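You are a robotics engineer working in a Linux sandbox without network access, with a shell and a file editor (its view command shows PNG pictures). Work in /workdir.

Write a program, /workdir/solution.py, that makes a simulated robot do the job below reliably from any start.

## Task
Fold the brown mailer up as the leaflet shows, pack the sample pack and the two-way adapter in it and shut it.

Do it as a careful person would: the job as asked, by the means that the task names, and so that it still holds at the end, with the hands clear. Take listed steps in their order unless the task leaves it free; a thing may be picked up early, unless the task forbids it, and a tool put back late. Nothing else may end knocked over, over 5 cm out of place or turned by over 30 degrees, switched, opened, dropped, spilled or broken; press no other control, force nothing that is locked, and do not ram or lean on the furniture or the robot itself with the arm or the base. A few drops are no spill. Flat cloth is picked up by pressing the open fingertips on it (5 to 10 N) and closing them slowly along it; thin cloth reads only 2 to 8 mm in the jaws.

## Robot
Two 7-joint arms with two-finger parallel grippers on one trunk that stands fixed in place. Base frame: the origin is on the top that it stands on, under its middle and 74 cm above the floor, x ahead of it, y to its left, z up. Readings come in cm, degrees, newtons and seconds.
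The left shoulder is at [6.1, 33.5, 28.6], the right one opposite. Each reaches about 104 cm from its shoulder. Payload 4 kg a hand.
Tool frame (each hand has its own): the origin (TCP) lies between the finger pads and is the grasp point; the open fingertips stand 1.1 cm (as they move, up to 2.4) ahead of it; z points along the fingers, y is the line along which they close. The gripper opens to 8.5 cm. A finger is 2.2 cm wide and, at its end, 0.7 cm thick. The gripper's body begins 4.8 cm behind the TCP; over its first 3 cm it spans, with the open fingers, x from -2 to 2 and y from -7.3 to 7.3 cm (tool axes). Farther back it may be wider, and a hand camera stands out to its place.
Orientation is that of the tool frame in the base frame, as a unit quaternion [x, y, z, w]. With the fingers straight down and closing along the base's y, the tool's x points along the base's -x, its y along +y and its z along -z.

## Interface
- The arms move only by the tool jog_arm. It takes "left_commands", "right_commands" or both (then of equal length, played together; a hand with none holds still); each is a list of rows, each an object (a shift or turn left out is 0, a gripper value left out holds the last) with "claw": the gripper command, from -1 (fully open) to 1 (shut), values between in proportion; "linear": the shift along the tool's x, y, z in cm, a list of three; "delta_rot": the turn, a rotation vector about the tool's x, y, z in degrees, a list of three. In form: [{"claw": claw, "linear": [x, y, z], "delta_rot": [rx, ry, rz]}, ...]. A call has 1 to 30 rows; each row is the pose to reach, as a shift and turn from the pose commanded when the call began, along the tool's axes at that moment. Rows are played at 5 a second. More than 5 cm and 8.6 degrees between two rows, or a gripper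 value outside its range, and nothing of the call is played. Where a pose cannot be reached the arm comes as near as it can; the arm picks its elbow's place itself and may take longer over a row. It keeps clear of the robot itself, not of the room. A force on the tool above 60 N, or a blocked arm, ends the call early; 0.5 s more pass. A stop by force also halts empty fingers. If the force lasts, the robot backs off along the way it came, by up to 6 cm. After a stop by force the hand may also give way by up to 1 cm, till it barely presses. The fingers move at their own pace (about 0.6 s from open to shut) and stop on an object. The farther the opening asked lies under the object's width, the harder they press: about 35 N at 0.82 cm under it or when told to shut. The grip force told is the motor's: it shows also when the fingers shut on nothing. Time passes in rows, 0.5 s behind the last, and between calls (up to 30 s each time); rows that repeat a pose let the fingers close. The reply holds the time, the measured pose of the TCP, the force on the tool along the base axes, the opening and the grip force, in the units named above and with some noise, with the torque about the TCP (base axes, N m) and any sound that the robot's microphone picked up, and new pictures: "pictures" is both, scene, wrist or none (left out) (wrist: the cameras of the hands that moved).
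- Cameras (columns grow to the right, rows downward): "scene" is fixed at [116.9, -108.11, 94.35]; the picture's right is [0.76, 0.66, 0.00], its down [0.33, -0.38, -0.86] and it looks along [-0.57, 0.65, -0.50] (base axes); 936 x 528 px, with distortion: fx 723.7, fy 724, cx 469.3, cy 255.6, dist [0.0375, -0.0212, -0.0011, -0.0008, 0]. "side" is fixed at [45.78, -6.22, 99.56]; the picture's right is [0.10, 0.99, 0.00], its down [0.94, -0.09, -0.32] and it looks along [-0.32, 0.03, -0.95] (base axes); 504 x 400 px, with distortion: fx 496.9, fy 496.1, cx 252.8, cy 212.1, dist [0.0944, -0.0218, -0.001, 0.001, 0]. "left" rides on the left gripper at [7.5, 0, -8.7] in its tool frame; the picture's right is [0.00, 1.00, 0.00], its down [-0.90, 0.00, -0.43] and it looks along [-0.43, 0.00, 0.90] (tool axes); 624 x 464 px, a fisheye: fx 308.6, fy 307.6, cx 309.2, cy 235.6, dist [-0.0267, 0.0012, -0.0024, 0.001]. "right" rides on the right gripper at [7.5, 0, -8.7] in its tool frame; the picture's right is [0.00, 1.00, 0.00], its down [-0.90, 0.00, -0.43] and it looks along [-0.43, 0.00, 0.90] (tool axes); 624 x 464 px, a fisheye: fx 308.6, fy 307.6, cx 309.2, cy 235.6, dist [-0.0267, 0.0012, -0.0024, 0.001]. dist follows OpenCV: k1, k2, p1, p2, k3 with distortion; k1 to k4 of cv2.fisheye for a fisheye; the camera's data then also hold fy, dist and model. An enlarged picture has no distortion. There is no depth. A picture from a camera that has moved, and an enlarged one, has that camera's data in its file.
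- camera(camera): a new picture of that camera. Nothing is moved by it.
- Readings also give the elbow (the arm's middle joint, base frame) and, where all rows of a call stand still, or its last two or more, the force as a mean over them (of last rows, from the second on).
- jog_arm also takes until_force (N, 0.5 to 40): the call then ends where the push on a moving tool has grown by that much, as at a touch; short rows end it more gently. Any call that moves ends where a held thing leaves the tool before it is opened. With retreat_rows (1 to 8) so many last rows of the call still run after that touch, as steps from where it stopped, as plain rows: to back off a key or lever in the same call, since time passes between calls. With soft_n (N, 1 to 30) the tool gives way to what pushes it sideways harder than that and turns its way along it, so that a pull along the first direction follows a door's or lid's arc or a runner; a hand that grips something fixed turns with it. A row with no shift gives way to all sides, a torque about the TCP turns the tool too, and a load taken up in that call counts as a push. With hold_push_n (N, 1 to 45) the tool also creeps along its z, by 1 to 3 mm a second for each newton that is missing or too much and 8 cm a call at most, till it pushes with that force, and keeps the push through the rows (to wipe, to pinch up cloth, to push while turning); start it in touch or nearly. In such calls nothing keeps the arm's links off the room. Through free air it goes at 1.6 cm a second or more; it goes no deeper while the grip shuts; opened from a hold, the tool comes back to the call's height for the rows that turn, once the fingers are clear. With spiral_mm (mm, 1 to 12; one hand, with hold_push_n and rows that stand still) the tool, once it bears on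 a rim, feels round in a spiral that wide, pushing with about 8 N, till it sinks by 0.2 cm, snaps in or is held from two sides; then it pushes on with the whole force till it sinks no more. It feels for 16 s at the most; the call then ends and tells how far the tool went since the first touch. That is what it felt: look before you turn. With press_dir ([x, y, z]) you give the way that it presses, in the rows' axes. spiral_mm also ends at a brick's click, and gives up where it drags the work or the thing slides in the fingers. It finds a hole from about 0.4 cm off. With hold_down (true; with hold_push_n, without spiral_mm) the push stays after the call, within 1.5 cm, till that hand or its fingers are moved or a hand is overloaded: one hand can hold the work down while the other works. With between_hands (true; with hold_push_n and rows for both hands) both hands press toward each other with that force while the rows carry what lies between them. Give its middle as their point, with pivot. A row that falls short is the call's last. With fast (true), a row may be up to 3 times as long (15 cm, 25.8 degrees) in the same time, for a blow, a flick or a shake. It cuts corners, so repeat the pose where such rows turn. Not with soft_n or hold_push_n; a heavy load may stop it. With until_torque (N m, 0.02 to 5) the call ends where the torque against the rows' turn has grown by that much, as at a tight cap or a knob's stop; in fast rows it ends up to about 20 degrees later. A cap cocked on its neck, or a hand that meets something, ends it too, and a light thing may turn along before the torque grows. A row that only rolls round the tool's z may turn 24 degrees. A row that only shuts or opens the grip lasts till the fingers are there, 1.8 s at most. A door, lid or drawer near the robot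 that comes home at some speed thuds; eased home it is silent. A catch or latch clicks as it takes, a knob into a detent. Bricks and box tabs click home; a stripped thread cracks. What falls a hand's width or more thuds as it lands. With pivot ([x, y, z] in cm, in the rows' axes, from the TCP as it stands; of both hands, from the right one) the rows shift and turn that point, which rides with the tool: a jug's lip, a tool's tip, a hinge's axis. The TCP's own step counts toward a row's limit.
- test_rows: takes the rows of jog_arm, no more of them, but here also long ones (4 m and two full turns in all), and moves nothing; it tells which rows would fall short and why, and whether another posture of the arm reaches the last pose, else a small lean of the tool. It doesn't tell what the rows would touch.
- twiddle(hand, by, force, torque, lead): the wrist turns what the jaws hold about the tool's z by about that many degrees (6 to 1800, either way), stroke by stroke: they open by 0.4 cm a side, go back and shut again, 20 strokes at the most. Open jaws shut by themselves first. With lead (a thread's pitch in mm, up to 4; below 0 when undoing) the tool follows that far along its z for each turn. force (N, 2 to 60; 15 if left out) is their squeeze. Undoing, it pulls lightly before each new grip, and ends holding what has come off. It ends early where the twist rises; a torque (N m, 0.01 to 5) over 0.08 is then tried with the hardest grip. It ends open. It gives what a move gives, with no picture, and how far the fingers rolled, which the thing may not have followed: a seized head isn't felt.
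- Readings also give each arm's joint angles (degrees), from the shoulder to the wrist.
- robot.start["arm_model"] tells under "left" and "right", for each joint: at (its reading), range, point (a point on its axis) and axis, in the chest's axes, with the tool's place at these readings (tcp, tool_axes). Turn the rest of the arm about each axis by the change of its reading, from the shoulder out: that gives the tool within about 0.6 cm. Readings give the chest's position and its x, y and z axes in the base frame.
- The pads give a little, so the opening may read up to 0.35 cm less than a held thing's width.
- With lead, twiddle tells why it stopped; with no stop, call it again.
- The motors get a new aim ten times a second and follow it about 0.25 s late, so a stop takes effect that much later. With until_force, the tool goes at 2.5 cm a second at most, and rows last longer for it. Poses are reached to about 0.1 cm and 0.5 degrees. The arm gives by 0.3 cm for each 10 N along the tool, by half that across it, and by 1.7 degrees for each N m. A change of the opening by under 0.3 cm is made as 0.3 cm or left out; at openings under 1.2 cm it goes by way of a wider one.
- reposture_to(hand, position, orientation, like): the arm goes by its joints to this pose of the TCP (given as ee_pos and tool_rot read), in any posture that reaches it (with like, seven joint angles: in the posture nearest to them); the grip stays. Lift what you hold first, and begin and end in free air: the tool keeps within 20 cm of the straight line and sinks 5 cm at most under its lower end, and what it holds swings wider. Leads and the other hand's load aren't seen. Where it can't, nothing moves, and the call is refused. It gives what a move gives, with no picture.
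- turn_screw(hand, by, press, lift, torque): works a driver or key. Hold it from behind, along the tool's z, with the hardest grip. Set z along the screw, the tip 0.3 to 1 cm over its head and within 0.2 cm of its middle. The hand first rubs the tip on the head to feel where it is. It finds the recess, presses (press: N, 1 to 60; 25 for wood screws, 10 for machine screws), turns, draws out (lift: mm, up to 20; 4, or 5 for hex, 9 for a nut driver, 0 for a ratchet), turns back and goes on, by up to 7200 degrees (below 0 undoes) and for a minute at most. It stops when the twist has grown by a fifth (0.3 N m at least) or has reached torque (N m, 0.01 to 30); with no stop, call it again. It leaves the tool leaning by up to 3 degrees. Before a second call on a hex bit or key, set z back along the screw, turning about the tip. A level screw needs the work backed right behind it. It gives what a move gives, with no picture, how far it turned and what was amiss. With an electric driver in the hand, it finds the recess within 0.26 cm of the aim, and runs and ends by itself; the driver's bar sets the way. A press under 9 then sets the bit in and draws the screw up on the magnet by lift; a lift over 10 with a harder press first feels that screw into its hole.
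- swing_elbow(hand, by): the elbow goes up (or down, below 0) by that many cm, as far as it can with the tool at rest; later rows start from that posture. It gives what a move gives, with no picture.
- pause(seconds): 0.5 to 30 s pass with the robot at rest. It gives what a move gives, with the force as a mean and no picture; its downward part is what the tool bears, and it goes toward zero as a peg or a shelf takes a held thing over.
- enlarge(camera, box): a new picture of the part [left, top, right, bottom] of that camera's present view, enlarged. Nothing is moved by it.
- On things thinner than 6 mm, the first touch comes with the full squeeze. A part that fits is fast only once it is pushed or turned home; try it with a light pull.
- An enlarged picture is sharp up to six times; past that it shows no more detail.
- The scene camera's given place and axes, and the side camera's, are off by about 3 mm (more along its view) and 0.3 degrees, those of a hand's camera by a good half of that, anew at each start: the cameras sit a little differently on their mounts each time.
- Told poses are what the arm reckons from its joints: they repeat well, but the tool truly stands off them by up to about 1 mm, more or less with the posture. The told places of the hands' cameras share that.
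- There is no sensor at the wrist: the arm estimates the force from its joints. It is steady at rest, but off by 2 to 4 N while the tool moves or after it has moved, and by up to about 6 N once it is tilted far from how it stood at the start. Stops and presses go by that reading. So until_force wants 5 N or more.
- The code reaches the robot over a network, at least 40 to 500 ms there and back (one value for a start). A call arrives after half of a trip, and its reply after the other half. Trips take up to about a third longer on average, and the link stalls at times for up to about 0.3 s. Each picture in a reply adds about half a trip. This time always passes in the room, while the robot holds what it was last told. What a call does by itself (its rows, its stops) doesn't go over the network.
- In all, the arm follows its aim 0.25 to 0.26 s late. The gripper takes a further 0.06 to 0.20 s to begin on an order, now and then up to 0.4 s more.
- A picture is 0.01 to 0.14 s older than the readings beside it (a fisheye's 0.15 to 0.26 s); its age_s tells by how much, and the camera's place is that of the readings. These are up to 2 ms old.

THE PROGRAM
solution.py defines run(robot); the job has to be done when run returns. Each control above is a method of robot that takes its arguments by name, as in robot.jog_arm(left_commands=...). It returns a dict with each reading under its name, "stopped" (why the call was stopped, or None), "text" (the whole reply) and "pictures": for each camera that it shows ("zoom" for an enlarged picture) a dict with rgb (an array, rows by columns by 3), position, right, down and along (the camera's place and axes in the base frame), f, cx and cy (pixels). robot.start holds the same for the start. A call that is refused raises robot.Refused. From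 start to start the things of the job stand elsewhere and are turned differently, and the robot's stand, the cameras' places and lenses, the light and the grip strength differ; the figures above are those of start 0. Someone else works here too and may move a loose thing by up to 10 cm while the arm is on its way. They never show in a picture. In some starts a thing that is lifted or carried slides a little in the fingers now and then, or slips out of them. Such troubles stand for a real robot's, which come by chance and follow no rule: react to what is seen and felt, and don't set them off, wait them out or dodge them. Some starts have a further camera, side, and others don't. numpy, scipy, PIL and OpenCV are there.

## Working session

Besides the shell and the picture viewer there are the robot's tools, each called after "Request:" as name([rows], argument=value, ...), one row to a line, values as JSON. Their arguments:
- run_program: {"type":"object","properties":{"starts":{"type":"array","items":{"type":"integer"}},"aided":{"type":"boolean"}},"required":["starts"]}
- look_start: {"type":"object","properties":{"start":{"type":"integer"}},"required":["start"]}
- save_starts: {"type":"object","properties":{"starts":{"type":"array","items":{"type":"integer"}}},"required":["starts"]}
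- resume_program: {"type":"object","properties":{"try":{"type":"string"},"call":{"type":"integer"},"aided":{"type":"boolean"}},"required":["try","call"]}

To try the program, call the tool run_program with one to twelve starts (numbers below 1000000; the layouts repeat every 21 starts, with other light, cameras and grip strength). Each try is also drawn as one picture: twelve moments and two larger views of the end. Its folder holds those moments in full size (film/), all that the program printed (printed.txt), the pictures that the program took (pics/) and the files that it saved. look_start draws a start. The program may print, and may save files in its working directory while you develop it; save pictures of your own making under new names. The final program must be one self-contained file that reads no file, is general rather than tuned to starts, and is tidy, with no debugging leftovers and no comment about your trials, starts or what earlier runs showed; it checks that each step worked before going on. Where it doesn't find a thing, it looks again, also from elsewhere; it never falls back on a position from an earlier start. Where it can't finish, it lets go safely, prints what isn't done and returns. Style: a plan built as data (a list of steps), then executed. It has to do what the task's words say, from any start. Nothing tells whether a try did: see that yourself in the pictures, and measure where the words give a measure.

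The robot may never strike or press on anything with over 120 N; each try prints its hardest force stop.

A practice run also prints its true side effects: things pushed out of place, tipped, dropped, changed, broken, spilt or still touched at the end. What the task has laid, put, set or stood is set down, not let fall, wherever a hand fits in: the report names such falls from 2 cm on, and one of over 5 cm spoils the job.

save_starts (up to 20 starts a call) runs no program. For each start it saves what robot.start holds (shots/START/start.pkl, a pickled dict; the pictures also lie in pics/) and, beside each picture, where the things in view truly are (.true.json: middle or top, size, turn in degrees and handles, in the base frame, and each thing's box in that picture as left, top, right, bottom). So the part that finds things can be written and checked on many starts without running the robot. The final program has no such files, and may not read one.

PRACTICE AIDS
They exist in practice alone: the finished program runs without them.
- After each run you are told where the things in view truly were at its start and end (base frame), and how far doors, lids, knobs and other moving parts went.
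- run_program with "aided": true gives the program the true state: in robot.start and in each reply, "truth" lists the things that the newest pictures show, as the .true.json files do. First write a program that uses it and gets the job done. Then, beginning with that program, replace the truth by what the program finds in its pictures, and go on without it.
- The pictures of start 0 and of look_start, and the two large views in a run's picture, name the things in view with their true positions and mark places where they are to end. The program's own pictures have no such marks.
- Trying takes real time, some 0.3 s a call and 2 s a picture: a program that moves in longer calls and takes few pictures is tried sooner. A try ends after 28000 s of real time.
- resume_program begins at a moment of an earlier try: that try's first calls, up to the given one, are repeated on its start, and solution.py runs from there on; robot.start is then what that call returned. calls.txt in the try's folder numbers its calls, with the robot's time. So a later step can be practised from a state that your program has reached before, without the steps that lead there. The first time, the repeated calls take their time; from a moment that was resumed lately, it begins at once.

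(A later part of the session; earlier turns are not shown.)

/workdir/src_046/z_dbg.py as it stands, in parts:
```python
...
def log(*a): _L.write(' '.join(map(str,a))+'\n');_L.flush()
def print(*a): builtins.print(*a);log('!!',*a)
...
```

View /workdir/pics/a.png

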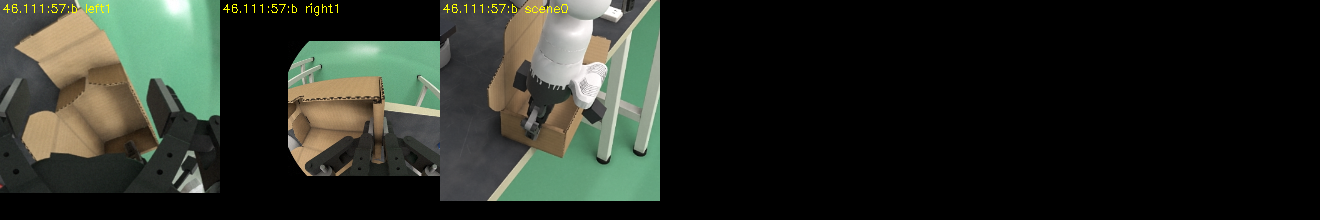

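```bash
cd /workdir && grep -n 'feL=\|A feL' runs/046_start111/log.txt | cut -c1-130; python3 - <<'E'
import glob,re
for d in sorted(glob.glob('runs/04[46]*')):
    st={};o=[]
    for l in open(d+'/log.txt'):
        if l.startswith(('.','*')): st.update(re.findall(r'([fb]e[LR])=(-?\d+)',l))
        if l.startswith('== ') and 'side wall in' in l: o.append(' '.join(f'{k}{v}' for k,v in sorted(st.items())))
    print(d[6:].replace('_start','.'),' | '.join(o))
E
python3 sm.py 46.123 s 12 14 | cut -c1-230 | grep -v '^A' | head -32
```

```text
36:. #92 t92 crease_flap<raise_front LF(9,3,22)w0.0 fw=145 feL=-20 feR=-20
37:. #94 t98 crease_flap<raise_front fw=87 feL=-22 feR=-22
68:. #191 t213 fold_front_ear fw=83 feL=148
69:. #193 t220 fold_front_ear fw=79 feL=84
71:A feL 86.0 true 84.3
169:. #403 t477 let_go<take_wall fw=91 feL=69 beL=84
174:. #419 t498 raise_side<roll_side fw=87 feL=73 OL=6 IL=-0
44.1 beL90 beR84 feL84 feR84 | beL85 beR90 feL84 feR91
44.13 beL90 beR84 feL84 feR84 | beL84 beR89 feL84 feR89
44.14 beL90 beR84 feL86 feR84 | beL85 beR90 feL86 feR90
44.15 beL84 beR90 feL84 feR84 | beL90 beR84 feL90 feR84
44.17 beL90 beR84 feL85 feR89 | beL84 beR89 feL85 feR89
44.18 beL122 beR84 feL107 feR83
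44.19 beL90 beR84 feL85 feR85 | beL84 beR90 feL85 feR91
44.2 beL90 beR83 feL88 feR84 | beL84 beR89 feL88 feR89
44.3 beL90 beR84 feL84 feR84 | beL84 beR89 feL84 feR89
44.6 beL96 beR85 feL85 feR84 | beL85 beR89 feL80 feR89
46.107 beL90 beR83 feL89 feR85 | beL85 beR89 feL89 feR89
46.111 beL99 beR84 feL84 feR85 | beL84 beR89 feL69 feR89
46.119 beL90 beR85 feL85 feR85 | beL85 beR90 feL85 feR90
46.120 
46.122 beL90 beR84 feL85 feR84 | beL84 beR90 feL85 feR91
46.123 beL123 beR85 feL124 feR83
== 12 fold the back wall up #291 t365
L 46 #295 hold_floor<raise_back s0.90 err -0.12,0.13,-0.1
L 47 #299 s0.90 err -0.12,0.13,-0.1
. #302 t378 pinch<take_back_ear RF(2,-5,-1)w0.3 beR=90
. #303 t381 swing_back_wall<raise_back RF(1,-6,3)w0.3 bw=52
L 48 #307 s0.95 err -0.10,0.10,0.0
. #309 t387 clear<raise_back b@[25.7,16.2,0.2] 95/0
L 49 #313 s0.94 err -0.12,-0.02,0.0
. #316 t396 pinch<take_back_ear beL=90
. #317 t398 let_go<raise_back beR=85
L 50 #323 press_floor<raise_back s0.94 err -0.07,0.06,-0.1
L 51 #329 press_floor<raise_back s0.95 err -0.19,0.08,-0.1
. #330 t410 swing_back_wall<raise_back LF(-2,4,19)w0.3 bw=85 b@[25.7,16.3,0.2] 95/3
L 52 #334 s0.88 err -0.01,0.14,-0.4 bw+3
== 13 bring the mailer before the robot #336 t416
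. #338 t421 slide_held<centre_box LF(1,6,5)w0.3 fw=89 bw=88 feL=124 beL=123 b@[29.2,4.5,0.1] 123/1
L 53 #343 slide_held<centre_box s0.89 err -0.07,0.02,0.5
== 14 roll the first side wall in #343 t422
L 54 #351 side_state<roll_side s0.90 err -0.08,0.06,-0.4
. #353 t435 raise_side<roll_side feL=127 OL=6 b@[29.1,4.5,1.1] 123/6
. #354 t436 raise_side<roll_side RF(2,-5,2)w0.0 
. #355 t437 raise_side<roll_side LF(-1,3,6)w0.3 OL=1 OR=14 TR=8 IR=7 b@[29.2,4.5,0.2] 124/0
. #356 t439 press<raise_side feL=129
. #357 t443 raise_side<roll_side feR=89 beR=89 OR=88 TR=4 IR=4
* #358 t448 bend_over<roll_side RF(2,-6,2)w0.0 OR=90 TR=50 IR=11 right hand out of reach, approached as far as the arm can: row 11 (row 11: the arm would meet the other arm; short by 0.5 cm and 1.0 de
* #359 t449 bend_over<roll_side RF(2,-6,2)w0.0  right hand out of reach, approached as far as the arm can: row 1 (row 1: the arm would meet the other arm; short by 1.0 cm and 2.0 degrees)
!! Trouble with 'roll the first side wall in': an arm fell short.
. #360 t454 retire<back_off TR=24 IR=1
L 55 #368 side_state<roll_side s0.89 err -0.24,0.12,-0.2
. #369 t462 raise_side<roll_side OR=49
. #370 t467 raise_side<roll_side RF(3,-4,2)w0.0 OR=80 TR=29
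* #371 t470 bend_over<roll_side OR=90 TR=50 IR=10 right hand out of reach, approached as far as the arm can: row 11 (row 11: the arm would meet the other arm; short by 0.7 cm and 1.0 degrees)
```

```bash
cd /workdir && ls && wc -l src/* && cat build.py ed.py && cat src/h_plan.py
```

```text
build.py
cam.py
cands.pkl
cs.py
e1.py
e2.py
e3.py
e4.py
e5.py
e6.py
ed.py
edge.py
edges.pkl
geo.py
lay.py
lib0.py
lib1.py
lib2.py
lv.py
m.py
mont.py
pics
runs
shots
sm.py
solution.py
src
src_039
src_044
src_046
st.py
st_037.py
start0
t1.py
t2.py
t3.py
t4.py
t5.py
t6.py
t7.py
top.py
tr.py
x1.py
x2.py
x3.py
xb.py
   89 src/a_head.py
  383 src/b_vis.py
  221 src/c_mot.py
  168 src/d_job.py
  479 src/e_fold.py
  332 src/f_pack.py
  121 src/g_shut.py
   71 src/h_plan.py
   86 src/z_dbg.py
 1950 total
"""build.py final | build.py [last] | build.py RUN FIRST [LAST]"""
import os,sys,glob,pickle,numpy as np
a=sys.argv[1:];src=''.join(open(f).read() for f in sorted(glob.glob('src/[a-y]_*.py')))
if a!=['final']:
    res,first,last=None,0,None
    if len(a)==1: last=int(a[0])
    if len(a)>=2:
        n=a[0].split('.');run=glob.glob('runs/%03d_start%s'%(int(n[0]),n[1] if n[1:] else '*'))[0];first=int(a[1]);last=int(a[2]) if len(a)>2 else None
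        res=pickle.load(open(run+'/state%02d.pkl'%first,'rb'));print('resume',run[5:],'call',res['n'])
        def pl(v): return {k:pl(x) for k,x in v.items()} if isinstance(v,dict) else v.tolist() if isinstance(v,(np.ndarray,np.generic)) else v
        res=pl(res)
        if int(n[0])<=44: first+=4
    src=src.replace('def run(robot)','def run_final(robot)')+open('src/z_dbg.py').read()+f'\nRESUME={res!r}\nNOSIDE={not os.environ.get("SIDE")}\nFIRST,LAST={first},{last}\n'
open('solution.py','w').write(src);compile(src,'solution.py','exec')
import glob
def sub(f,a,b):
    f=glob.glob('/workdir/src/%s_*.py'%f)[0];s=open(f).read();assert s.count(a)>=1,(f,a);open(f,'w').write(s.replace(a,b))
def fn(f,name,new):
    import re
    f=glob.glob('/workdir/src/%s_*.py'%f)[0];s=open(f).read()
    m=re.search(r'^( *)def %s\(.*?(?=^\n+\1(?:def |class |@|[A-Z_]+[ ,])|^\n+(?:def |class |# ---|[A-Z])|^\n*\Z)'%name,s,re.S|re.M);assert m,name
    open(f,'w').write(s[:m.start()]+new.strip('\n')+'\n'+s[m.end():])

# ---------------------------------------------------------------- the plan

Step = namedtuple("Step", "what action arguments tries needed", defaults=[True])
LEAD, OTHER = "lead hand", "other hand"

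PLAN = [
    Step("find the mailer", survey, (), 3),
    Step("lay the sample pack out of the way", make_room, ("sample pack", -20), 3, needed=False),
    Step("lay the adapter out of the way", make_room, ("adapter", -20), 3, needed=False),
    Step("fold the front wall up", raise_front, (), 4),
    Step("slide the mailer out to the work place", carry_blank, (), 4),
    Step("lay the sample pack within reach", make_room, ("sample pack", 12), 3, needed=False),
    Step("lay the adapter within reach", make_room, ("adapter", 12), 3, needed=False),
    Step("fold the first front ear in", fold_front_ear, (OTHER,), 3),
    Step("fold the first back ear in", fold_back_ear, (OTHER,), 6),
    Step("fold the second front ear in", fold_front_ear, (LEAD,), 3),
    Step("fold the second back ear in", fold_back_ear, (LEAD,), 6),
    Step("set the front wall upright", true_front, (LEAD,), 2),
    Step("fold the back wall up", raise_back, (LEAD,), 4),
    Step("bring the mailer before the robot", centre_box, (OTHER,), 1),
    Step("roll the first side wall in", roll_side, (LEAD,), 4),
    Step("change hands", take_wall, (LEAD,), 2),
    Step("roll the second side wall in", roll_side, (OTHER,), 4),
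    Step("set the box back from the table's edge", set_box_back, (LEAD,), 3),
    Step("pack the sample pack", pack, ("sample pack",), 6),
    Step("pack the adapter", pack, ("adapter",), 6),
    Step("fold the lid's wings in", fold_wings, (OTHER,), 1),
    Step("crease the tuck flap", crease_tuck, (OTHER,), 2),
    Step("shut the lid", shut_lid, (OTHER,), 2),
]


def steadies(job, hand):
    """Whether the hand keeps the half-folded mailer in shape."""
    return job.holds[hand] == "press" or job.holds[hand] in ("back ear", "side wall") and .1 < job.arms.width(hand) < 1.4


def back_off(job, hands):
    """Lets go of whatever the hands hold and takes them clear of the work."""
    for hand in sorted(hands, key=lambda h: job.arms.aim[h][2]):
        try:
            if job.holds[hand] in job.items:
                put_down(job, hand)
            elif job.holds[hand] not in (None, "press"):
                let_go(job, hand, min(job.arms.width(hand) + 2.5, 8.5))
            retire(job, [hand])
        except (Failed, job.arms.robot.Refused) as trouble:
            print(f"The {HAND_NAME[hand]} hand could not back off: {trouble}.")


def carry_out(job, step):
    for _ in range(step.tries):
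        hands = {LEAD: job.lead, OTHER: -job.lead}
        try:
            step.action(job, *[hands.get(argument, argument) for argument in step.arguments])
            return True
        except (Failed, job.arms.robot.Refused) as trouble:
            print(f"Trouble with '{step.what}': {trouble}.")
            back_off(job, [hand for hand in HANDS if not steadies(job, hand)])
    back_off(job, HANDS)
    return False


def run(robot):
    job = Job(robot)
    for number, step in enumerate(PLAN):
        if not carry_out(job, step) and step.needed:
            print("Not done: " + "; ".join(left.what for left in PLAN[number:]) + ".")
            return
    print("The mailer is folded, packed and shut.")
```

```bash
cd /workdir && cat src/a_head.py src/c_mot.py
```

```text
"""Folds a roll-end mailer, packs a sample pack and an adapter in it and shuts it.

Lengths are in cm, angles in degrees, forces in N. A hand is +1 (left) or -1 (right).
The mailer's frame has x along its floor and y toward its lid.
"""
import copy
import re
from collections import namedtuple
from itertools import product

import cv2
import numpy as np
from scipy.spatial import cKDTree
from scipy.spatial.distance import cdist
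from scipy.spatial.transform import Rotation

LEFT, RIGHT = 1, -1
HANDS = (LEFT, RIGHT)
HAND_NAME = {LEFT: "left", RIGHT: "right"}


class Failed(Exception):
    """A step did not do what it should."""


def require(condition, complaint):
    if not condition:
        raise Failed(complaint)


# ---------------------------------------------------------------- geometry

def sin(angle):
    return np.sin(np.radians(angle))


def cos(angle):
    return np.cos(np.radians(angle))


def wrap(angle):
    return (angle + 180) % 360 - 180


def heading(angle):
    return np.array([cos(angle), sin(angle)])


def bearing(vector):
    return np.degrees(np.arctan2(vector[1], vector[0]))


def unit(vectors):
    return vectors / (np.linalg.norm(vectors, axis=-1, keepdims=True) + 1e-12)


def turn(rotvec):
    return Rotation.from_rotvec(np.radians(rotvec)).as_matrix()


def rigid(rotation, shift):
    frame = np.eye(4)
    frame[:3, :3], frame[:3, 3] = rotation, shift
    return frame


def moved(frame, points):
    return np.asarray(points) @ frame[:3, :3].T + frame[:3, 3]


def lifted(points, z):
    return np.c_[points, np.full(len(points), z)]


def grid(xs, ys):
    return np.stack(np.meshgrid(xs, ys, indexing="ij"), -1).reshape(-1, 2)


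def rectangle(x0, x1, y0, y1):
    return [(x0, y0), (x1, y0), (x1, y1), (x0, y1)]


def symmetric(half):
    return half + [(-x, y) for x, y in half[::-1]]


def shoulder(hand):
    return np.array([6.0, 33.0 * hand, 28.6])


class Eyes:
    """Takes pictures and keeps the corrections of the cameras' places."""

    def __init__(self, robot, arms):
        self.robot, self.arms = robot, arms
        self.cameras = ["left", "right", "scene"] + ["side"] * ("side" in robot.start["pictures"])
        self.mounts = {name: np.zeros(6) for name in self.cameras}

    def views(self, cameras=None):
        return [View(name, self.robot.camera(camera=name)["pictures"][name], self.mounts[name],
                     robot_balls(self.arms.reading, name)) for name in cameras or self.cameras]


# ---------------------------------------------------------------- moving
# A pose is [x, y, z of the fingertips, bearing of the hand's camera, lean toward x, lean toward y, opening].

UPPER_ARM, FOREARM = 42.08, 31.43


def pose(x, y, z, facing=0., lean=(0., 0.), opening=0.):
    return np.array([x, y, z, facing, *lean, opening], float)


def tool_axes(p):
    return turn([-p[5], p[4], 0]) @ turn([0, 0, p[3]]) @ np.diag([1., -1, -1])


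def finger_reach(opening):
    """How far the fingertips stand ahead of the TCP."""
    return np.sqrt(32.5 - (max(opening, 0) / 2 - .6) ** 2) - 3.27


def frame_of(p):
    axes = tool_axes(p)
    return rigid(axes, p[:3] - finger_reach(p[6]) * axes[:, 2])


def pose_of(frame, like):
    """The pose with this tool frame, with the opening and the winding of the pose `like`."""
    top = -frame[:3, 2]
    lean = unit(top[:2]) * np.degrees(np.arctan2(np.hypot(*top[:2]), top[2]))
    facing = bearing(turn([lean[1], -lean[0], 0]) @ frame[:3, 0])
    tip = frame[:3, 3] - finger_reach(like[6]) * top
    return pose(*tip, like[3] + wrap(facing - like[3]), lean, like[6])


def shifted(p, shift):
    return np.r_[p[:3] + shift, p[3:]]


def raised(p, height):
    return shifted(p, [0, 0, height])


def withdrawn(p, distance):
    return shifted(p, -distance * tool_axes(p)[:, 2])


def opened(p, opening):
    return np.r_[p[:6], opening]


def swung(p, point, rotvec):
    rotation = turn(rotvec)
    return pose_of(rigid(rotation, point - rotation @ point) @ frame_of(p), p)


def by_corner(p):
    """Raises a leaning hand so that the fingertips' lowest corner is at the pose's height."""
    axes = tool_axes(p)
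    return raised(p, 1.1 * abs(axes[2, 0]) + (.75 + p[6] / 2) * abs(axes[2, 1]))


def wrist(p):
    lean = np.hypot(*p[4:6])
    return p[:3] + (30.95 + finger_reach(p[6])) * np.r_[unit(p[4:6]) * sin(lean), cos(lean)]


def elbow(hand, p):
    """Where the elbow is when it points upward."""
    way = wrist(p) - shoulder(hand)
    span, way = np.linalg.norm(way), unit(way)
    along = (UPPER_ARM ** 2 - FOREARM ** 2 + span ** 2) / (2 * span)
    return shoulder(hand) + along * way + np.sqrt(max(UPPER_ARM ** 2 - along ** 2, 0)) * unit([0, 0, 1] - way[2] * way)


def cramp(hand, p):
    """How much nearer to its shoulder the wrist would be than the elbow allows."""
    return 25.3 - np.linalg.norm(wrist(p) - shoulder(hand))


def winding(hand, p):
    """About how far the last joint is turned from its middle."""
    return p[3] - bearing(wrist(p) - shoulder(hand))


def eased(hand, p, way=None):
    """Leans the hand that way, or else away from its shoulder, until the arm is not cramped."""
    p, way = p.copy(), unit((p[:3] - shoulder(hand))[:2]) if way is None else way
    while cramp(hand, p) > 0 and np.hypot(*p[4:6]) < 70:
        p[4:6] += .5 * way
    return p


class Arms:
    """Moves the hands along lists of poses."""

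    def __init__(self, robot):
        self.robot, self.reading, self.aim, self.clicks = robot, robot.start, {}, 0
        for hand, name in HAND_NAME.items():
            outward = bearing(self.reading[name + "_ee_pos"] - shoulder(hand))
            self.aim[hand] = pose(0, 0, 0, outward - hand * self.reading[name + "_joint angles"][6],
                                  opening=min(self.width(hand), 8.5))
        self.settle(HANDS)

    def width(self, hand):
        return self.reading[HAND_NAME[hand] + "_width"]

    def force(self, hand):
        return np.array(self.reading[HAND_NAME[hand] + "_contact_force"])

    def measured(self, hand):
        return pose_of(tool_frame(self.reading, hand), self.aim[hand])

    def settle(self, hands):
        self.aim.update({hand: self.measured(hand) for hand in hands})

    def rows(self, paths, step):
        """Cuts the paths into rows short enough for the arms, played together."""
        paths = {hand: path if isinstance(path, list) else [path] for hand, path in paths.items()}
        rows, last = [], self.aim
        for i in range(max(map(len, paths.values()))):
            goal = {hand: path[min(i, len(path) - 1)] for hand, path in paths.items()}
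            changes = [goal[hand] - last[hand] for hand in paths]
            count = int(np.ceil(max(
                max((np.linalg.norm(d[:3]) + .042 * np.hypot(*d[4:6]) + .3 * abs(d[6])) / step,
                    (abs(d[3]) + np.hypot(*d[4:6])) / 8.3, 1) for d in changes)))
            rows += [{hand: last[hand] + d * (k + 1) / count for hand, d in zip(paths, changes)}
                     for k in range(count)]
            last = goal
        return rows

    def commands(self, rows):
        commands = {}
        for hand in rows[0]:
            undo, rotvec, listed = np.linalg.inv(frame_of(self.aim[hand])), np.zeros(3), []
            for row in rows:
                step = undo @ frame_of(row[hand])
                short = np.degrees(Rotation.from_matrix(step[:3, :3]).as_rotvec())
                rotvec = min(short, short - 360 * unit(short), key=lambda way: np.linalg.norm(way - rotvec))
                listed.append({"linear": step[:3, 3].tolist(), "delta_rot": rotvec.tolist(),
                               "claw": float(np.clip(1 - row[hand][6] / 4.25, -1, 1))})
            commands[HAND_NAME[hand] + "_commands"] = listed
        return commands

    def move(self, paths, step=4.5, dwell=0, holding=False, slack=.9, **options):
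        """Plays the paths, past rows that fall short by less than `slack`.

        Returns False where a touch that was asked for ended them.
        """
        rows = self.rows(paths, step)
        rows += rows[-1:] * dwell
        for _ in range(25):
            count = 30 if all(abs(row[h] - self.aim[h])[3:6].sum() < 170 for row in rows[:30] for h in row) else 19
            batch, rows = rows[:count], rows[count:]
            self.reading = self.robot.jog_arm(**self.commands(batch), **options)
            self.aim.update(batch[-1])
            stopped, text = self.reading["stopped"], self.reading["text"]
            short = re.search(r"out of reach.*?row (\d+).*?short by ([\d.]+) cm", text)
            self.clicks += text.count("click")
            if stopped or short or "hold_push_n" in options:
                self.settle(paths)
            if stopped and "as was asked" in text:
                return False
            if short:
                require(float(short[2]) < slack, "an arm fell short")
                rows = batch[int(short[1]):] + rows
            elif stopped:
                require("left the tool" in text and not holding, str(stopped))
                rows = batch[int(re.search(r"stopped in row (\d+)", text)[1]):] + rows or batch[-1:]
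            if not rows:
                return True
            if stopped or short:
                rows = self.rows({hand: [row[hand] for row in rows] for hand in paths}, max(step, 1.5 * slack))
        raise Failed("an arm does not get on")

    def uncramped(self, paths, step):
        rows = self.rows(paths, step)
        return {hand: [eased(hand, row[hand]) for row in rows] for hand in paths}

    def travel(self, paths, step=4.4, **options):
        """Moves through free air, leaning away from the shoulder where the way passes near it."""
        self.move(self.uncramped(paths, step), slack=2.5, **options)
        self.settle(paths)

    def reaches(self, hand, path):
        """Whether the arm can follow the path from where it is."""
        rows = self.rows(self.uncramped({hand: path}, 6), 12)
        rows = rows[::-1 - len(rows) // 30][::-1]
        try:
            return "fall short" not in self.robot.test_rows(**self.commands(rows))["text"]
        except self.robot.Refused:
            return False

    def press(self, hand, force, path=None, rows=3):
        """Presses straight down, along the path if there is one, and keeps pressing until the hand is moved."""
        down = tool_axes(self.aim[hand]).T @ [0, 0, -1]
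        self.move({hand: path or self.aim[hand]}, step=1.2, dwell=rows,
                  hold_push_n=force, hold_down=True, press_dir=down.tolist())

    def rise(self, hand, height):
        self.move({hand: raised(self.aim[hand], height)})
        self.settle([hand])

    def lift_elbow(self, hand):
        self.reading = self.robot.swing_elbow(hand=HAND_NAME[hand], by=25)

    def wait(self, seconds):
        self.reading = self.robot.pause(seconds=seconds)
```

```bash
cd /workdir && cat src/d_job.py src/g_shut.py src/z_dbg.py
```

```text
# ---------------------------------------------------------------- what is known of the job

WALL, FLOOR_TOP, ITEM_TOP = 6.3, .3, 1.9
PLACE_DOUBTS = {"x": 1.5, "y": 1.5, "yaw": 5}


class Job:
    def __init__(self, robot):
        self.arms = Arms(robot)
        self.eyes = Eyes(robot, self.arms)
        self.box = Thing("mailer", mailer_parts(), is_card)
        self.items = {
            "sample pack": Thing("sample pack", {"body": Part(rectangle(-4.5, 4.5, -2.5, 2.5), ITEM_TOP)}, is_blue),
            "adapter": Thing("adapter", {"body": Part(rectangle(-2.7, 2.7, -2, 2), ITEM_TOP)}, is_white)}
        self.found = set()
        self.folds = {}
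        self.holds = dict.fromkeys(HANDS)
        self.edge = None
        self.lead = RIGHT
        self.views, self.overview = [], []

    def fitted(self, guess, **changes):
        doubts = {**PLACE_DOUBTS, **dict.fromkeys(self.folds, 4)}
        return fit(guess, self.views, doubts, **changes)

    def look(self):
        """Finds the mailer anew, folded as far as the job has come."""
        self.views = self.eyes.views()
        guess = self.box.varied(self.folds)
        box = self.fitted(guess)
        if support(box, self.views) < .6:
            around = [(c - 15, c + 15) for c in guess.centre]
            others = search(guess, self.views, *around, guess["yaw"] + np.arange(-48, 49, 4), keep=2)
            box = max([box] + [self.fitted(other) for other in others], key=lambda b: support(b, self.views))
        require(support(box, self.views) > .35, "the mailer does not look as it should")
        self.box = box
        return box

    def angle(self, key, choices):
        """Looks how far a hinge is folded. The expected angle comes first among the choices."""
        self.folds[key] = choices[0]
        self.look()
        box = likeliest(self.box, self.views, [{key: a} for a in choices], self.box.branch(key))
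        self.folds[key] = box[key]
        self.box = self.fitted(box)
        self.folds[key] = self.box[key]
        return self.box[key]

    def sight(self, name, views, near=None):
        """Looks for an item in the views, near a place or all over the table."""
        views = [view.past(self.box) for view in views]
        known = self.items[name].varied({"z": 0, "pitch": 0})
        spans = [(-8, self.edge + 1), (-56, 56)] if near is None else [(c - 13, c + 13) for c in near]
        guesses = search(known, views, *spans, np.arange(0, 180, 10), True, 8 if near is None else 3)
        items = [fit(guess, views, {"x": 2, "y": 2, "yaw": 20}, reaches=(1.2, .8, .5, .4, .3))
                 for guess in [known] * (name in self.found) + guesses]
        credits = [credit(item, views) + .2 * (name in self.found and np.linalg.norm(item.centre - known.centre) < 1)
                   for item in items]
        if max(credits) < .72:
            return None
        self.items[name] = items[np.argmax(credits)]
        self.found.add(name)
        return self.items[name]


def at(box, hand, x, y, z, facing=0., lean_x=0., lean_y=0., opening=0.):
    """A pose given in the mailer's frame, mirrored for the right hand."""
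    rotation = turn([0, 0, box["yaw"]])[:2, :2]
    return pose(*(box.centre + rotation @ [hand * x, y]), z, box["yaw"] - 90 + hand * facing,
                rotation @ [hand * lean_x, lean_y], opening)


def front_of(box):
    return heading(box["yaw"] - 90)


def within_reach(box, hand, *place, **hand_pose):
    """As `at`, leaning toward the mailer's front as far as the arm needs, with z at the lowest corner."""
    return by_corner(eased(hand, at(box, hand, *place, **hand_pose), front_of(box)))


def hover(job, hand):
    return pose(max(job.box["x"] + 2, 30), job.box["y"] + 18 * hand, 17, 70 * hand, opening=8.5)


def clear(job, *hands):
    """Lifts empty hands off the work, to where their cameras see it."""
    arms, paths = job.arms, {}
    for hand in hands:
        if job.holds[hand] == "press":
            arms.rise(hand, 3)
        job.holds[hand] = None
        paths[hand] = [raised(arms.aim[hand], max(12 - arms.aim[hand][2], 0)), hover(job, hand)]
    arms.travel(paths)


def press_floor(job, hand, x, y, lean, force):
    def spot():
        return within_reach(job.box, hand, x, y, FLOOR_TOP + .3, lean_x=lean)
    job.arms.travel({hand: [raised(job.arms.aim[hand], max(12 - job.arms.aim[hand][2], 0)), raised(spot(), 11)]})
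    job.look()
    job.arms.travel({hand: [raised(spot(), 11), spot()]})
    job.holds[hand] = "press"
    job.arms.press(hand, force)
    job.look()
    if np.linalg.norm((spot() - job.arms.aim[hand])[:2]) > 1.5:
        clear(job, hand)
        raise Failed("the mailer has moved")


def hold_floor(job, hand, x=4.2, y=1.2, lean=13.):
    """This hand holds the floor down, the other is free, and the mailer's place is fresh."""
    if job.holds[-hand]:
        clear(job, -hand)
    if job.holds[hand] == "press":
        job.look()
    else:
        press_floor(job, hand, x, y, lean, 40)


def pinch(job, hand, p, thickness, what):
    job.holds[hand] = what
    job.arms.move({hand: opened(p, 0)}, step=.5, dwell=2)
    check_pinch(job, hand, thickness)


def check_pinch(job, hand, thickness):
    require(-.2 < job.arms.width(hand) - thickness < .4, f"the {job.holds[hand]} is not between the fingers")


def let_go(job, hand, opening=3., distance=7.):
    arms = job.arms
    arms.move({hand: opened(arms.aim[hand], opening)}, step=.5, dwell=1)
    job.holds[hand] = None
    arms.travel({hand: withdrawn(arms.aim[hand], distance)})


# ---------------------------------------------------------------- finding everything

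def table_edge(views, y):
    """How far ahead of the robot the bare table ends."""
    xs = np.arange(12, 70, .2)
    points = lifted(grid(xs, y + np.arange(-25, 26)), 0)
    table, other = evidence(views, is_table, points)
    card = evidence(views, is_card, points)[0]
    return xs[np.cumsum((table - other + card).reshape(len(xs), -1).sum(1)).argmax()]


def survey(job):
    """Looks from several sides, with the flat blank as the cameras' calibration target."""
    arms, eyes = job.arms, job.eyes
    everywhere = (-5, 55), (-40, 40), np.arange(-180, 180, 4)
    middle = search(job.box, eyes.views(), *everywhere, ring=True)[0]["y"] / 2
    eyes.mounts = {name: np.zeros(6) for name in eyes.cameras}
    views = []
    for facing, apart in ((-90, 18), (0, 24), (90, 14)):
        arms.travel({h: pose(33, middle + h * apart, 24, h * facing, opening=8.5) for h in HANDS})
        views += eyes.views(eyes.cameras if facing >= 0 else eyes.cameras[:2])
    box = search(job.box, views, *everywhere, ring=True)[0]
    box = fit(box, views, {"x": 3, "y": 3, "yaw": 8}, eyes.mounts, reaches=(2, 1.5, 1, .7, .4, .3, .3))
    require(min(support(box, views[:2]), support(box, views[-4:])) > .6, "the flat mailer is not found")
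    job.box, job.overview = box.varied({"yaw": wrap(box["yaw"] - 90) + 90}), views
    job.edge = table_edge(views, box["y"])
    for name in job.items:
        job.sight(name, views)
    clear(job, *HANDS)


# ---------------------------------------------------------------- shutting the lid
# The lid's `gape` is 0 when it is shut and 90 when it stands upright.

def gape_of(job, *choices):
    back = job.folds["back"]
    job.angle("lid", [180 - back - gape for gape in choices])
    return 180 - job.box["back"] - job.box["lid"]


def on_wing(box, hand, angle, gape, opening=0., away=0.):
    p = at(box, hand, 8.25 + 2.8 * cos(angle), 6.2 - 2.8 * sin(angle), 13.85,
           90 - angle, 10 * cos(angle), -10 * sin(angle), opening)
    return withdrawn(swung(p, at(box, LEFT, 0, 6.2, 6.45)[:3], (90 - gape) * np.r_[heading(box["yaw"]), 0]), away)


def on_lid(box, hand, gape, above=0.):
    return by_corner(at(box, hand, 3, 6.75 - 5.5 * cos(gape) + .15 * sin(gape),
                        6.45 + 5.5 * sin(gape) + .15 * cos(gape) + above, 90))


def heel(box, hand, ahead, height):
    """A hand leaning forward, by its fingertips' rear edge, from the box's middle and the walls' top."""
    return at(box, hand, 0, -ahead - 1.1 * cos(12), 6.45 + height - 1.1 * sin(12), 0, 0, -12)


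def on_tuck(box, hand, gape, slope, along=3.3, above=0.):
    """On the tuck flap, which rises by `slope` from the lid's edge."""
    off = .15 + above
    return heel(box, hand, -5.85 + 11.43 * cos(gape) + along * cos(slope) - off * sin(slope),
                11.43 * sin(gape) + along * sin(slope) + off * cos(slope))


def fold_wings(job, hand):
    """Both hands turn the wings in and lower the lid; this hand then presses the lid down to crease it."""
    arms = job.arms
    for h in HANDS:
        arms.lift_elbow(h)
    gape, box = gape_of(job, 91, 80, 70, 100), job.box

    def drop_wing(h):
        arms.move({h: on_wing(box, h, 90, 38)}, step=.5)
        arms.move({h: opened(arms.aim[h], 2.6)}, step=.5, dwell=2)
        job.holds[h] = None
        aside = np.r_[6 * h * heading(box["yaw"]), 3]
        away = withdrawn(arms.aim[h], 4.5)
        arms.travel({h: [away, shifted(away, aside), shifted(away, 1.5 * aside) * [1, 1, 1, 1, .6, .6, 1]]}, step=2)

    arms.travel({h: [shifted(on_wing(box, h, 0, gape, 3.5, 7), np.r_[9 * h * heading(box["yaw"]), 0]),
                     on_wing(box, h, 0, gape, 3.5, 6)] for h in HANDS})
    arms.move({h: on_wing(box, h, 0, gape, 3.5) for h in HANDS})
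    job.holds = dict.fromkeys(HANDS, "wing")
    arms.move({h: on_wing(box, h, 0, gape) for h in HANDS}, step=.5, dwell=2)
    for h in HANDS:
        check_pinch(job, h, .3)
    arms.move({h: [on_wing(box, h, a, gape + (93 - gape) * a / 98) for a in [*range(8, 89, 8), 98]] for h in HANDS})
    arms.move({h: [raised(on_wing(box, h, 98, g), -.1) for g in (88, 83, 78, 72, 66, 60, 54, 48, 43, 38)]
               for h in HANDS})
    for h in HANDS:
        check_pinch(job, h, .3)
    job.folds.update({"lid": 52, "back": 90, ("wing", LEFT): 90, ("wing", RIGHT): 90})
    drop_wing(hand)
    arms.travel({hand: [at(box, hand, 18, -5, 24, 45), on_lid(box, hand, 38, 10), on_lid(box, hand, 38, 1)]})
    box = job.look()
    arms.move({hand: on_lid(box, hand, 38)}, step=.5)
    drop_wing(-hand)
    arms.move({hand: [on_lid(box, hand, g) for g in (30, 22, 14, 7, 0, -1)]}, dwell=10)
    require(arms.measured(hand)[2] - arms.aim[hand][2] < .5, "the lid does not go down")
    arms.move({hand: [on_lid(box, hand, g) for g in (7, 14, 22, 30, 37, 43)] + [on_lid(box, hand, 43, 8)]})
    clear(job, *HANDS)
    require(gape_of(job, 27, 15, 40, 55, 70, 85) < 48, "the lid has sprung open")


def hold_box(job, hand):
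    """Presses on the top of a side wall."""
    if job.holds[hand] != "press":
        p = at(job.look(), hand, 9.95, 2.5, 6.8, 90, 10)
        job.arms.travel({hand: [raised(p, 10), p]})
        job.holds[hand] = "press"
        job.arms.press(hand, 30)
        require(job.arms.aim[hand][2] > 6, "the side wall was missed")
    return job.look()


def crease_tuck(job, hand):
    """Breaks the tuck flap's crease over the front wall, then pushes the flap under the lid."""
    arms, box = job.arms, hold_box(job, -hand)
    arms.travel({hand: [raised(on_tuck(box, hand, 40, 40, 4.9, 2), 2) + [0, 12 * hand, 0, 0, 0, 0, 0],
                        on_tuck(box, hand, 40, 40, 4.9, 2)]})
    arms.move({hand: [on_tuck(box, hand, g, g, 4.9, g / 20) for g in (30, 20, 10, 3)]})
    for angles in ((0, 8, 16, 24), (32, 40, 48), (55, 61)):
        arms.move({hand: [heel(box, hand, 6.05 + (4.4 - a / 150) * cos(a), .2 - (4.4 - a / 150) * sin(a))
                          for a in angles]}, step=.6, dwell=1)
    arms.move({hand: [heel(box, hand, 10, -2.5), heel(box, hand, 13, -.3)]}, step=1, dwell=2)
    arms.move({hand: [heel(box, hand, *k) for k in ((10, -.3), (8.5, 0), (7, .6), (5.5, .8), (3.6, .8))]}, step=.6)
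    arms.wait(3)
    arms.move({hand: heel(box, hand, 13, .8)}, step=1)
    arms.travel({hand: heel(box, hand, 14, 14)})
    job.folds.update({"lid": 50, "tuck": 60})
    gape_of(job, 40, 30, 20, 50)
    require(job.angle("tuck", (60, 75, 45, 30, 15, 0)) > 42, "the tuck flap is not creased")


def shut_lid(job, hand):
    """Steers the tuck flap in behind the front wall and presses the lid home."""
    arms, box = job.arms, hold_box(job, -hand)
    arms.travel({hand: [heel(box, hand, 13, 14), on_tuck(box, hand, 50, -8, above=2)]})
    arms.move({hand: [on_tuck(box, hand, g, g - 58) for g in (50, 44, 38, 33)]}, step=1)
    arms.move({hand: [on_tuck(box, hand, *k) for k in ((33, -35), (33, -45), (33, -55), (33, -65), (34, -75), (34, -86))]},
              step=.6)
    arms.move({hand: [on_tuck(box, hand, *k) for k in ((29, -87), (24, -86), (20, -85))]}, step=.6)
    off = on_tuck(box, hand, 20, -84, above=1.2)
    arms.move({hand: [off, raised(off, 7)]}, step=2)
    arms.travel({hand: [at(box, hand, 0, -3.5, z, 0, 0, -5) for z in (14, 11)]})
    arms.move({hand: at(box, hand, 0, -3.5, 6.6, 0, 0, -5)}, step=.6, dwell=5)
    arms.rise(hand, 6)
    clear(job, *HANDS)
    job.folds["tuck"] = 90
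    require(gape_of(job, 0, 10, 20, 30, 40) < 5, "the lid does not stay shut")
    require(job.angle("tuck", (90, 70, 50, 30, 10)) > 80, "the tuck flap is outside")


# ======== DEV WRAPPER
import pickle, sys, builtins, time
_L=open('log.txt','w');_T={};_S={'n':0,'look':0,'shown':{},'low':99,'job':None}
def log(*a): _L.write(' '.join(map(str,a))+'\n');_L.flush()
def print(*a): builtins.print(*a);log('!!',*a)
_K={'front':'front wall','back':'back wall','lid':'lid','tuck':'tuck flap','outer':'outer wall','ridge':'wall top','inner':'inner wall','wing':'lid wing','front ear':'front ear','back ear':'back ear'}
def _tn(k): return _K[k] if isinstance(k,str) else ('right ' if k[1]>0 else 'left ')+_K[k[0]]
def _sn(k): return {'front':'fw','back':'bw','lid':'lid','tuck':'tk'}[k] if isinstance(k,str) else {'outer':'O','ridge':'T','inner':'I','wing':'W','front ear':'fe','back ear':'be'}[k[0]]+('L' if k[1]>0 else 'R')
def _who():
    f=sys._getframe(2);n=[]
    while f and f.f_code.co_name!='carry_out':
        if f.f_code.co_name not in('move','travel','call','<listcomp>','views','_look','<lambda>','act'): n.append(f.f_code.co_name)
        f=f.f_back
    return '<'.join(n[:2])
def _changes():
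    out=[]
    for k in _S['job'].box.parts:
        t=_T.get(_tn(k)) if k!='floor' else None
        if t and abs(t['now']-_S['shown'].get(k,0))>1.5: _S['shown'][k]=t['now'];out.append(f"{_sn(k)}={t['now']:.0f}")
    for n in ('brown mailer','sample pack','two-way adapter'):
        if n in _T:
            t=_T[n];v=np.r_[t['centre'],t['yaw']/8,t['tilt']/8]
            if np.abs(v-_S['shown'].get(n,0)).max()>.15: _S['shown'][n]=v;out.append(f"{n[0]}@{t['centre']} {t['yaw']:.0f}/{t['tilt']}".replace(', ',','))
    return ' '.join(out)
class _Spy:
    def __init__(s,r): s._r=r;s.start=r.start;s.Refused=r.Refused;s.note(r.start)
    def note(s,r):
        for t in r.get('truth') or []: _T[t['name'].replace('brown mailer ','')]=t
    def __getattr__(s,name):
        def call(**kw):
            _S['n']+=1;r=getattr(s._r,name)(**kw);s.note(r);_S['t']=r.get('clock',_S.get('t',0))
            if name=='test_rows' and 'fall short' in r['text']: log('. test',r['text'][:4],re.search(r'\(row.*?;.*?;',r['text']+'(row;;')[0][:90])
            if name=='jog_arm':
                ex=[l[:230] for l in r['text'].split('\n') if not l.startswith(('clock','left_','right_','chest','stops so far')) and 'joints allow' not in l]
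                f=lambda v:','.join('%.0f'%x for x in v)
                F=[f"{n[0].upper()}F({f(r[n+'_contact_force'])})w{r[n+'_width']:.1f}" for n in('left','right') if n+'_commands' in kw and np.linalg.norm(r[n+'_contact_force'])>5.5 and 'hold_push_n' not in kw]
                low=[f"{n}elbow({f(r[n+'_elbow'])})" for n in('left','right') if n+'_commands' in kw and r[n+'_elbow'][2]<33]
                ch=_changes()
                if ex or F or ch or low: log('*' if [e for e in ex if 'left the tool' not in e and 'click' not in e] or low else '.',f"#{_S['n']} t{r['clock']:.0f}",_who(),*F,*low,ch,*[e if 'left the tool' not in e else 'LEFT' for e in ex])
            return r
        return call
def _err(job):
    t=_T.get('brown mailer');b=job.box
    if not t: return 'at %.1f,%.1f,%.1f '%(b['x'],b['y'],b['yaw'])+' '.join(f"{_sn(k)}={b[k]:.0f}" for k in job.folds)
    e=b.centre-t['centre'][:2]
    return 'err %.2f,%.2f,%.1f '%(*e,wrap(b['yaw']-t['yaw']))+' '.join(f"{_sn(k)}{b[k]-_T[_tn(k)]['now']:+.0f}" for k in job.folds if _tn(k) in _T and abs(b[k]-_T[_tn(k)]['now'])>2.5)
def _dump(job,tag):
    _S['look']+=1
    pickle.dump(dict(tag=tag,views=[(v.name,{**v.picture,'rgb':cv2.imencode('.png',v.picture['rgb'])[1]},v.balls) for v in job.views],mounts=job.eyes.mounts,box=job.box.state,folds=dict(job.folds),truth=dict(_T),items={k:v.state for k,v in job.items.items()}),open('look%03d.pkl'%_S['look'],'wb'))
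_look0=Job.look
def _look(job):
    try: return _look0(job)
    finally: _dump(job,_who());log('L',f"{_S['look']} #{_S['n']}",_who(),'s%.2f'%support(job.box,job.views),_err(job))
Job.look=_look
_angle0=Job.angle
def _angle(job,key,ch):
    a=_angle0(job,key,ch);log('A',_sn(key),'%.1f'%a,'true',_T.get(_tn(key),{}).get('now'));return a
Job.angle=_angle
_sight0=Job.sight
def _sight(job,name,views,near=None):
    it=_sight0(job,name,views,near);t=_T.get({'adapter':'two-way adapter'}.get(name,name));keep=job.views;job.views=views;_dump(job,'sight '+name);job.views=keep
    log('I',_S['look'],name,it and '%.1f,%.1f,%.0f s%.2f'%(it['x'],it['y'],it['yaw'],support(it,views)),'true',t and (t['centre'],t['yaw']));return it
Job.sight=_sight
_cg0=choose_grasp
def choose_grasp(job,item,leans,dest):
    t=time.time();c=_cg0(job,item,leans,dest);log('G',item.name,c and (c[0].hand,round(c[0].facing),c[0].lean,c[1][:4].round().tolist()),'%.0fs'%(time.time()-t));return c
def _state(job): return dict(box=job.box.state,folds=dict(job.folds),holds=dict(job.holds),edge=job.edge,lead=job.lead,mounts=job.eyes.mounts,cameras=job.eyes.cameras,found=set(job.found),items={k:v.state for k,v in job.items.items()},aim={h:job.arms.aim[h].tolist() for h in HANDS},n=_S['n'])
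_co0=carry_out
def carry_out(job,step):
    log('==',PLAN.index(step),step.what,f"#{_S['n']} t{_S.get('t',0):.0f}");pickle.dump(_state(job),open('state%02d.pkl'%PLAN.index(step),'wb'))
    ok=_co0(job,step)
    if step is PLAN[0]: job.views=job.overview;_dump(job,'survey')
    if step is PLAN[0]: log('E %.1f'%(job.edge or 0),_err(job))
    return ok
def run(robot):
    job=_S['job']=Job(_Spy(robot))
    if NOSIDE: job.eyes.cameras=job.eyes.cameras[:3]
    if RESUME:
        s=RESUME;job.box.state=s['box'];job.folds=s['folds'];job.holds=s['holds'];job.edge=s['edge'];job.lead=s['lead'];job.eyes.mounts={k:np.array(v) for k,v in s['mounts'].items()};job.eyes.cameras=s['cameras'];job.found=s['found'];_S['n']=s['n']
        for k,v in s['items'].items(): job.items[k].state=v
        job.arms.aim={h:np.array(v) for h,v in s['aim'].items()}
    for step in PLAN[FIRST:LAST]:
        if not carry_out(job,step) and step.needed: log('FAILED',step.what);break
    else: log('DONE',f"t{_S.get('t',0):.0f}")
    log('END',_changes())
```

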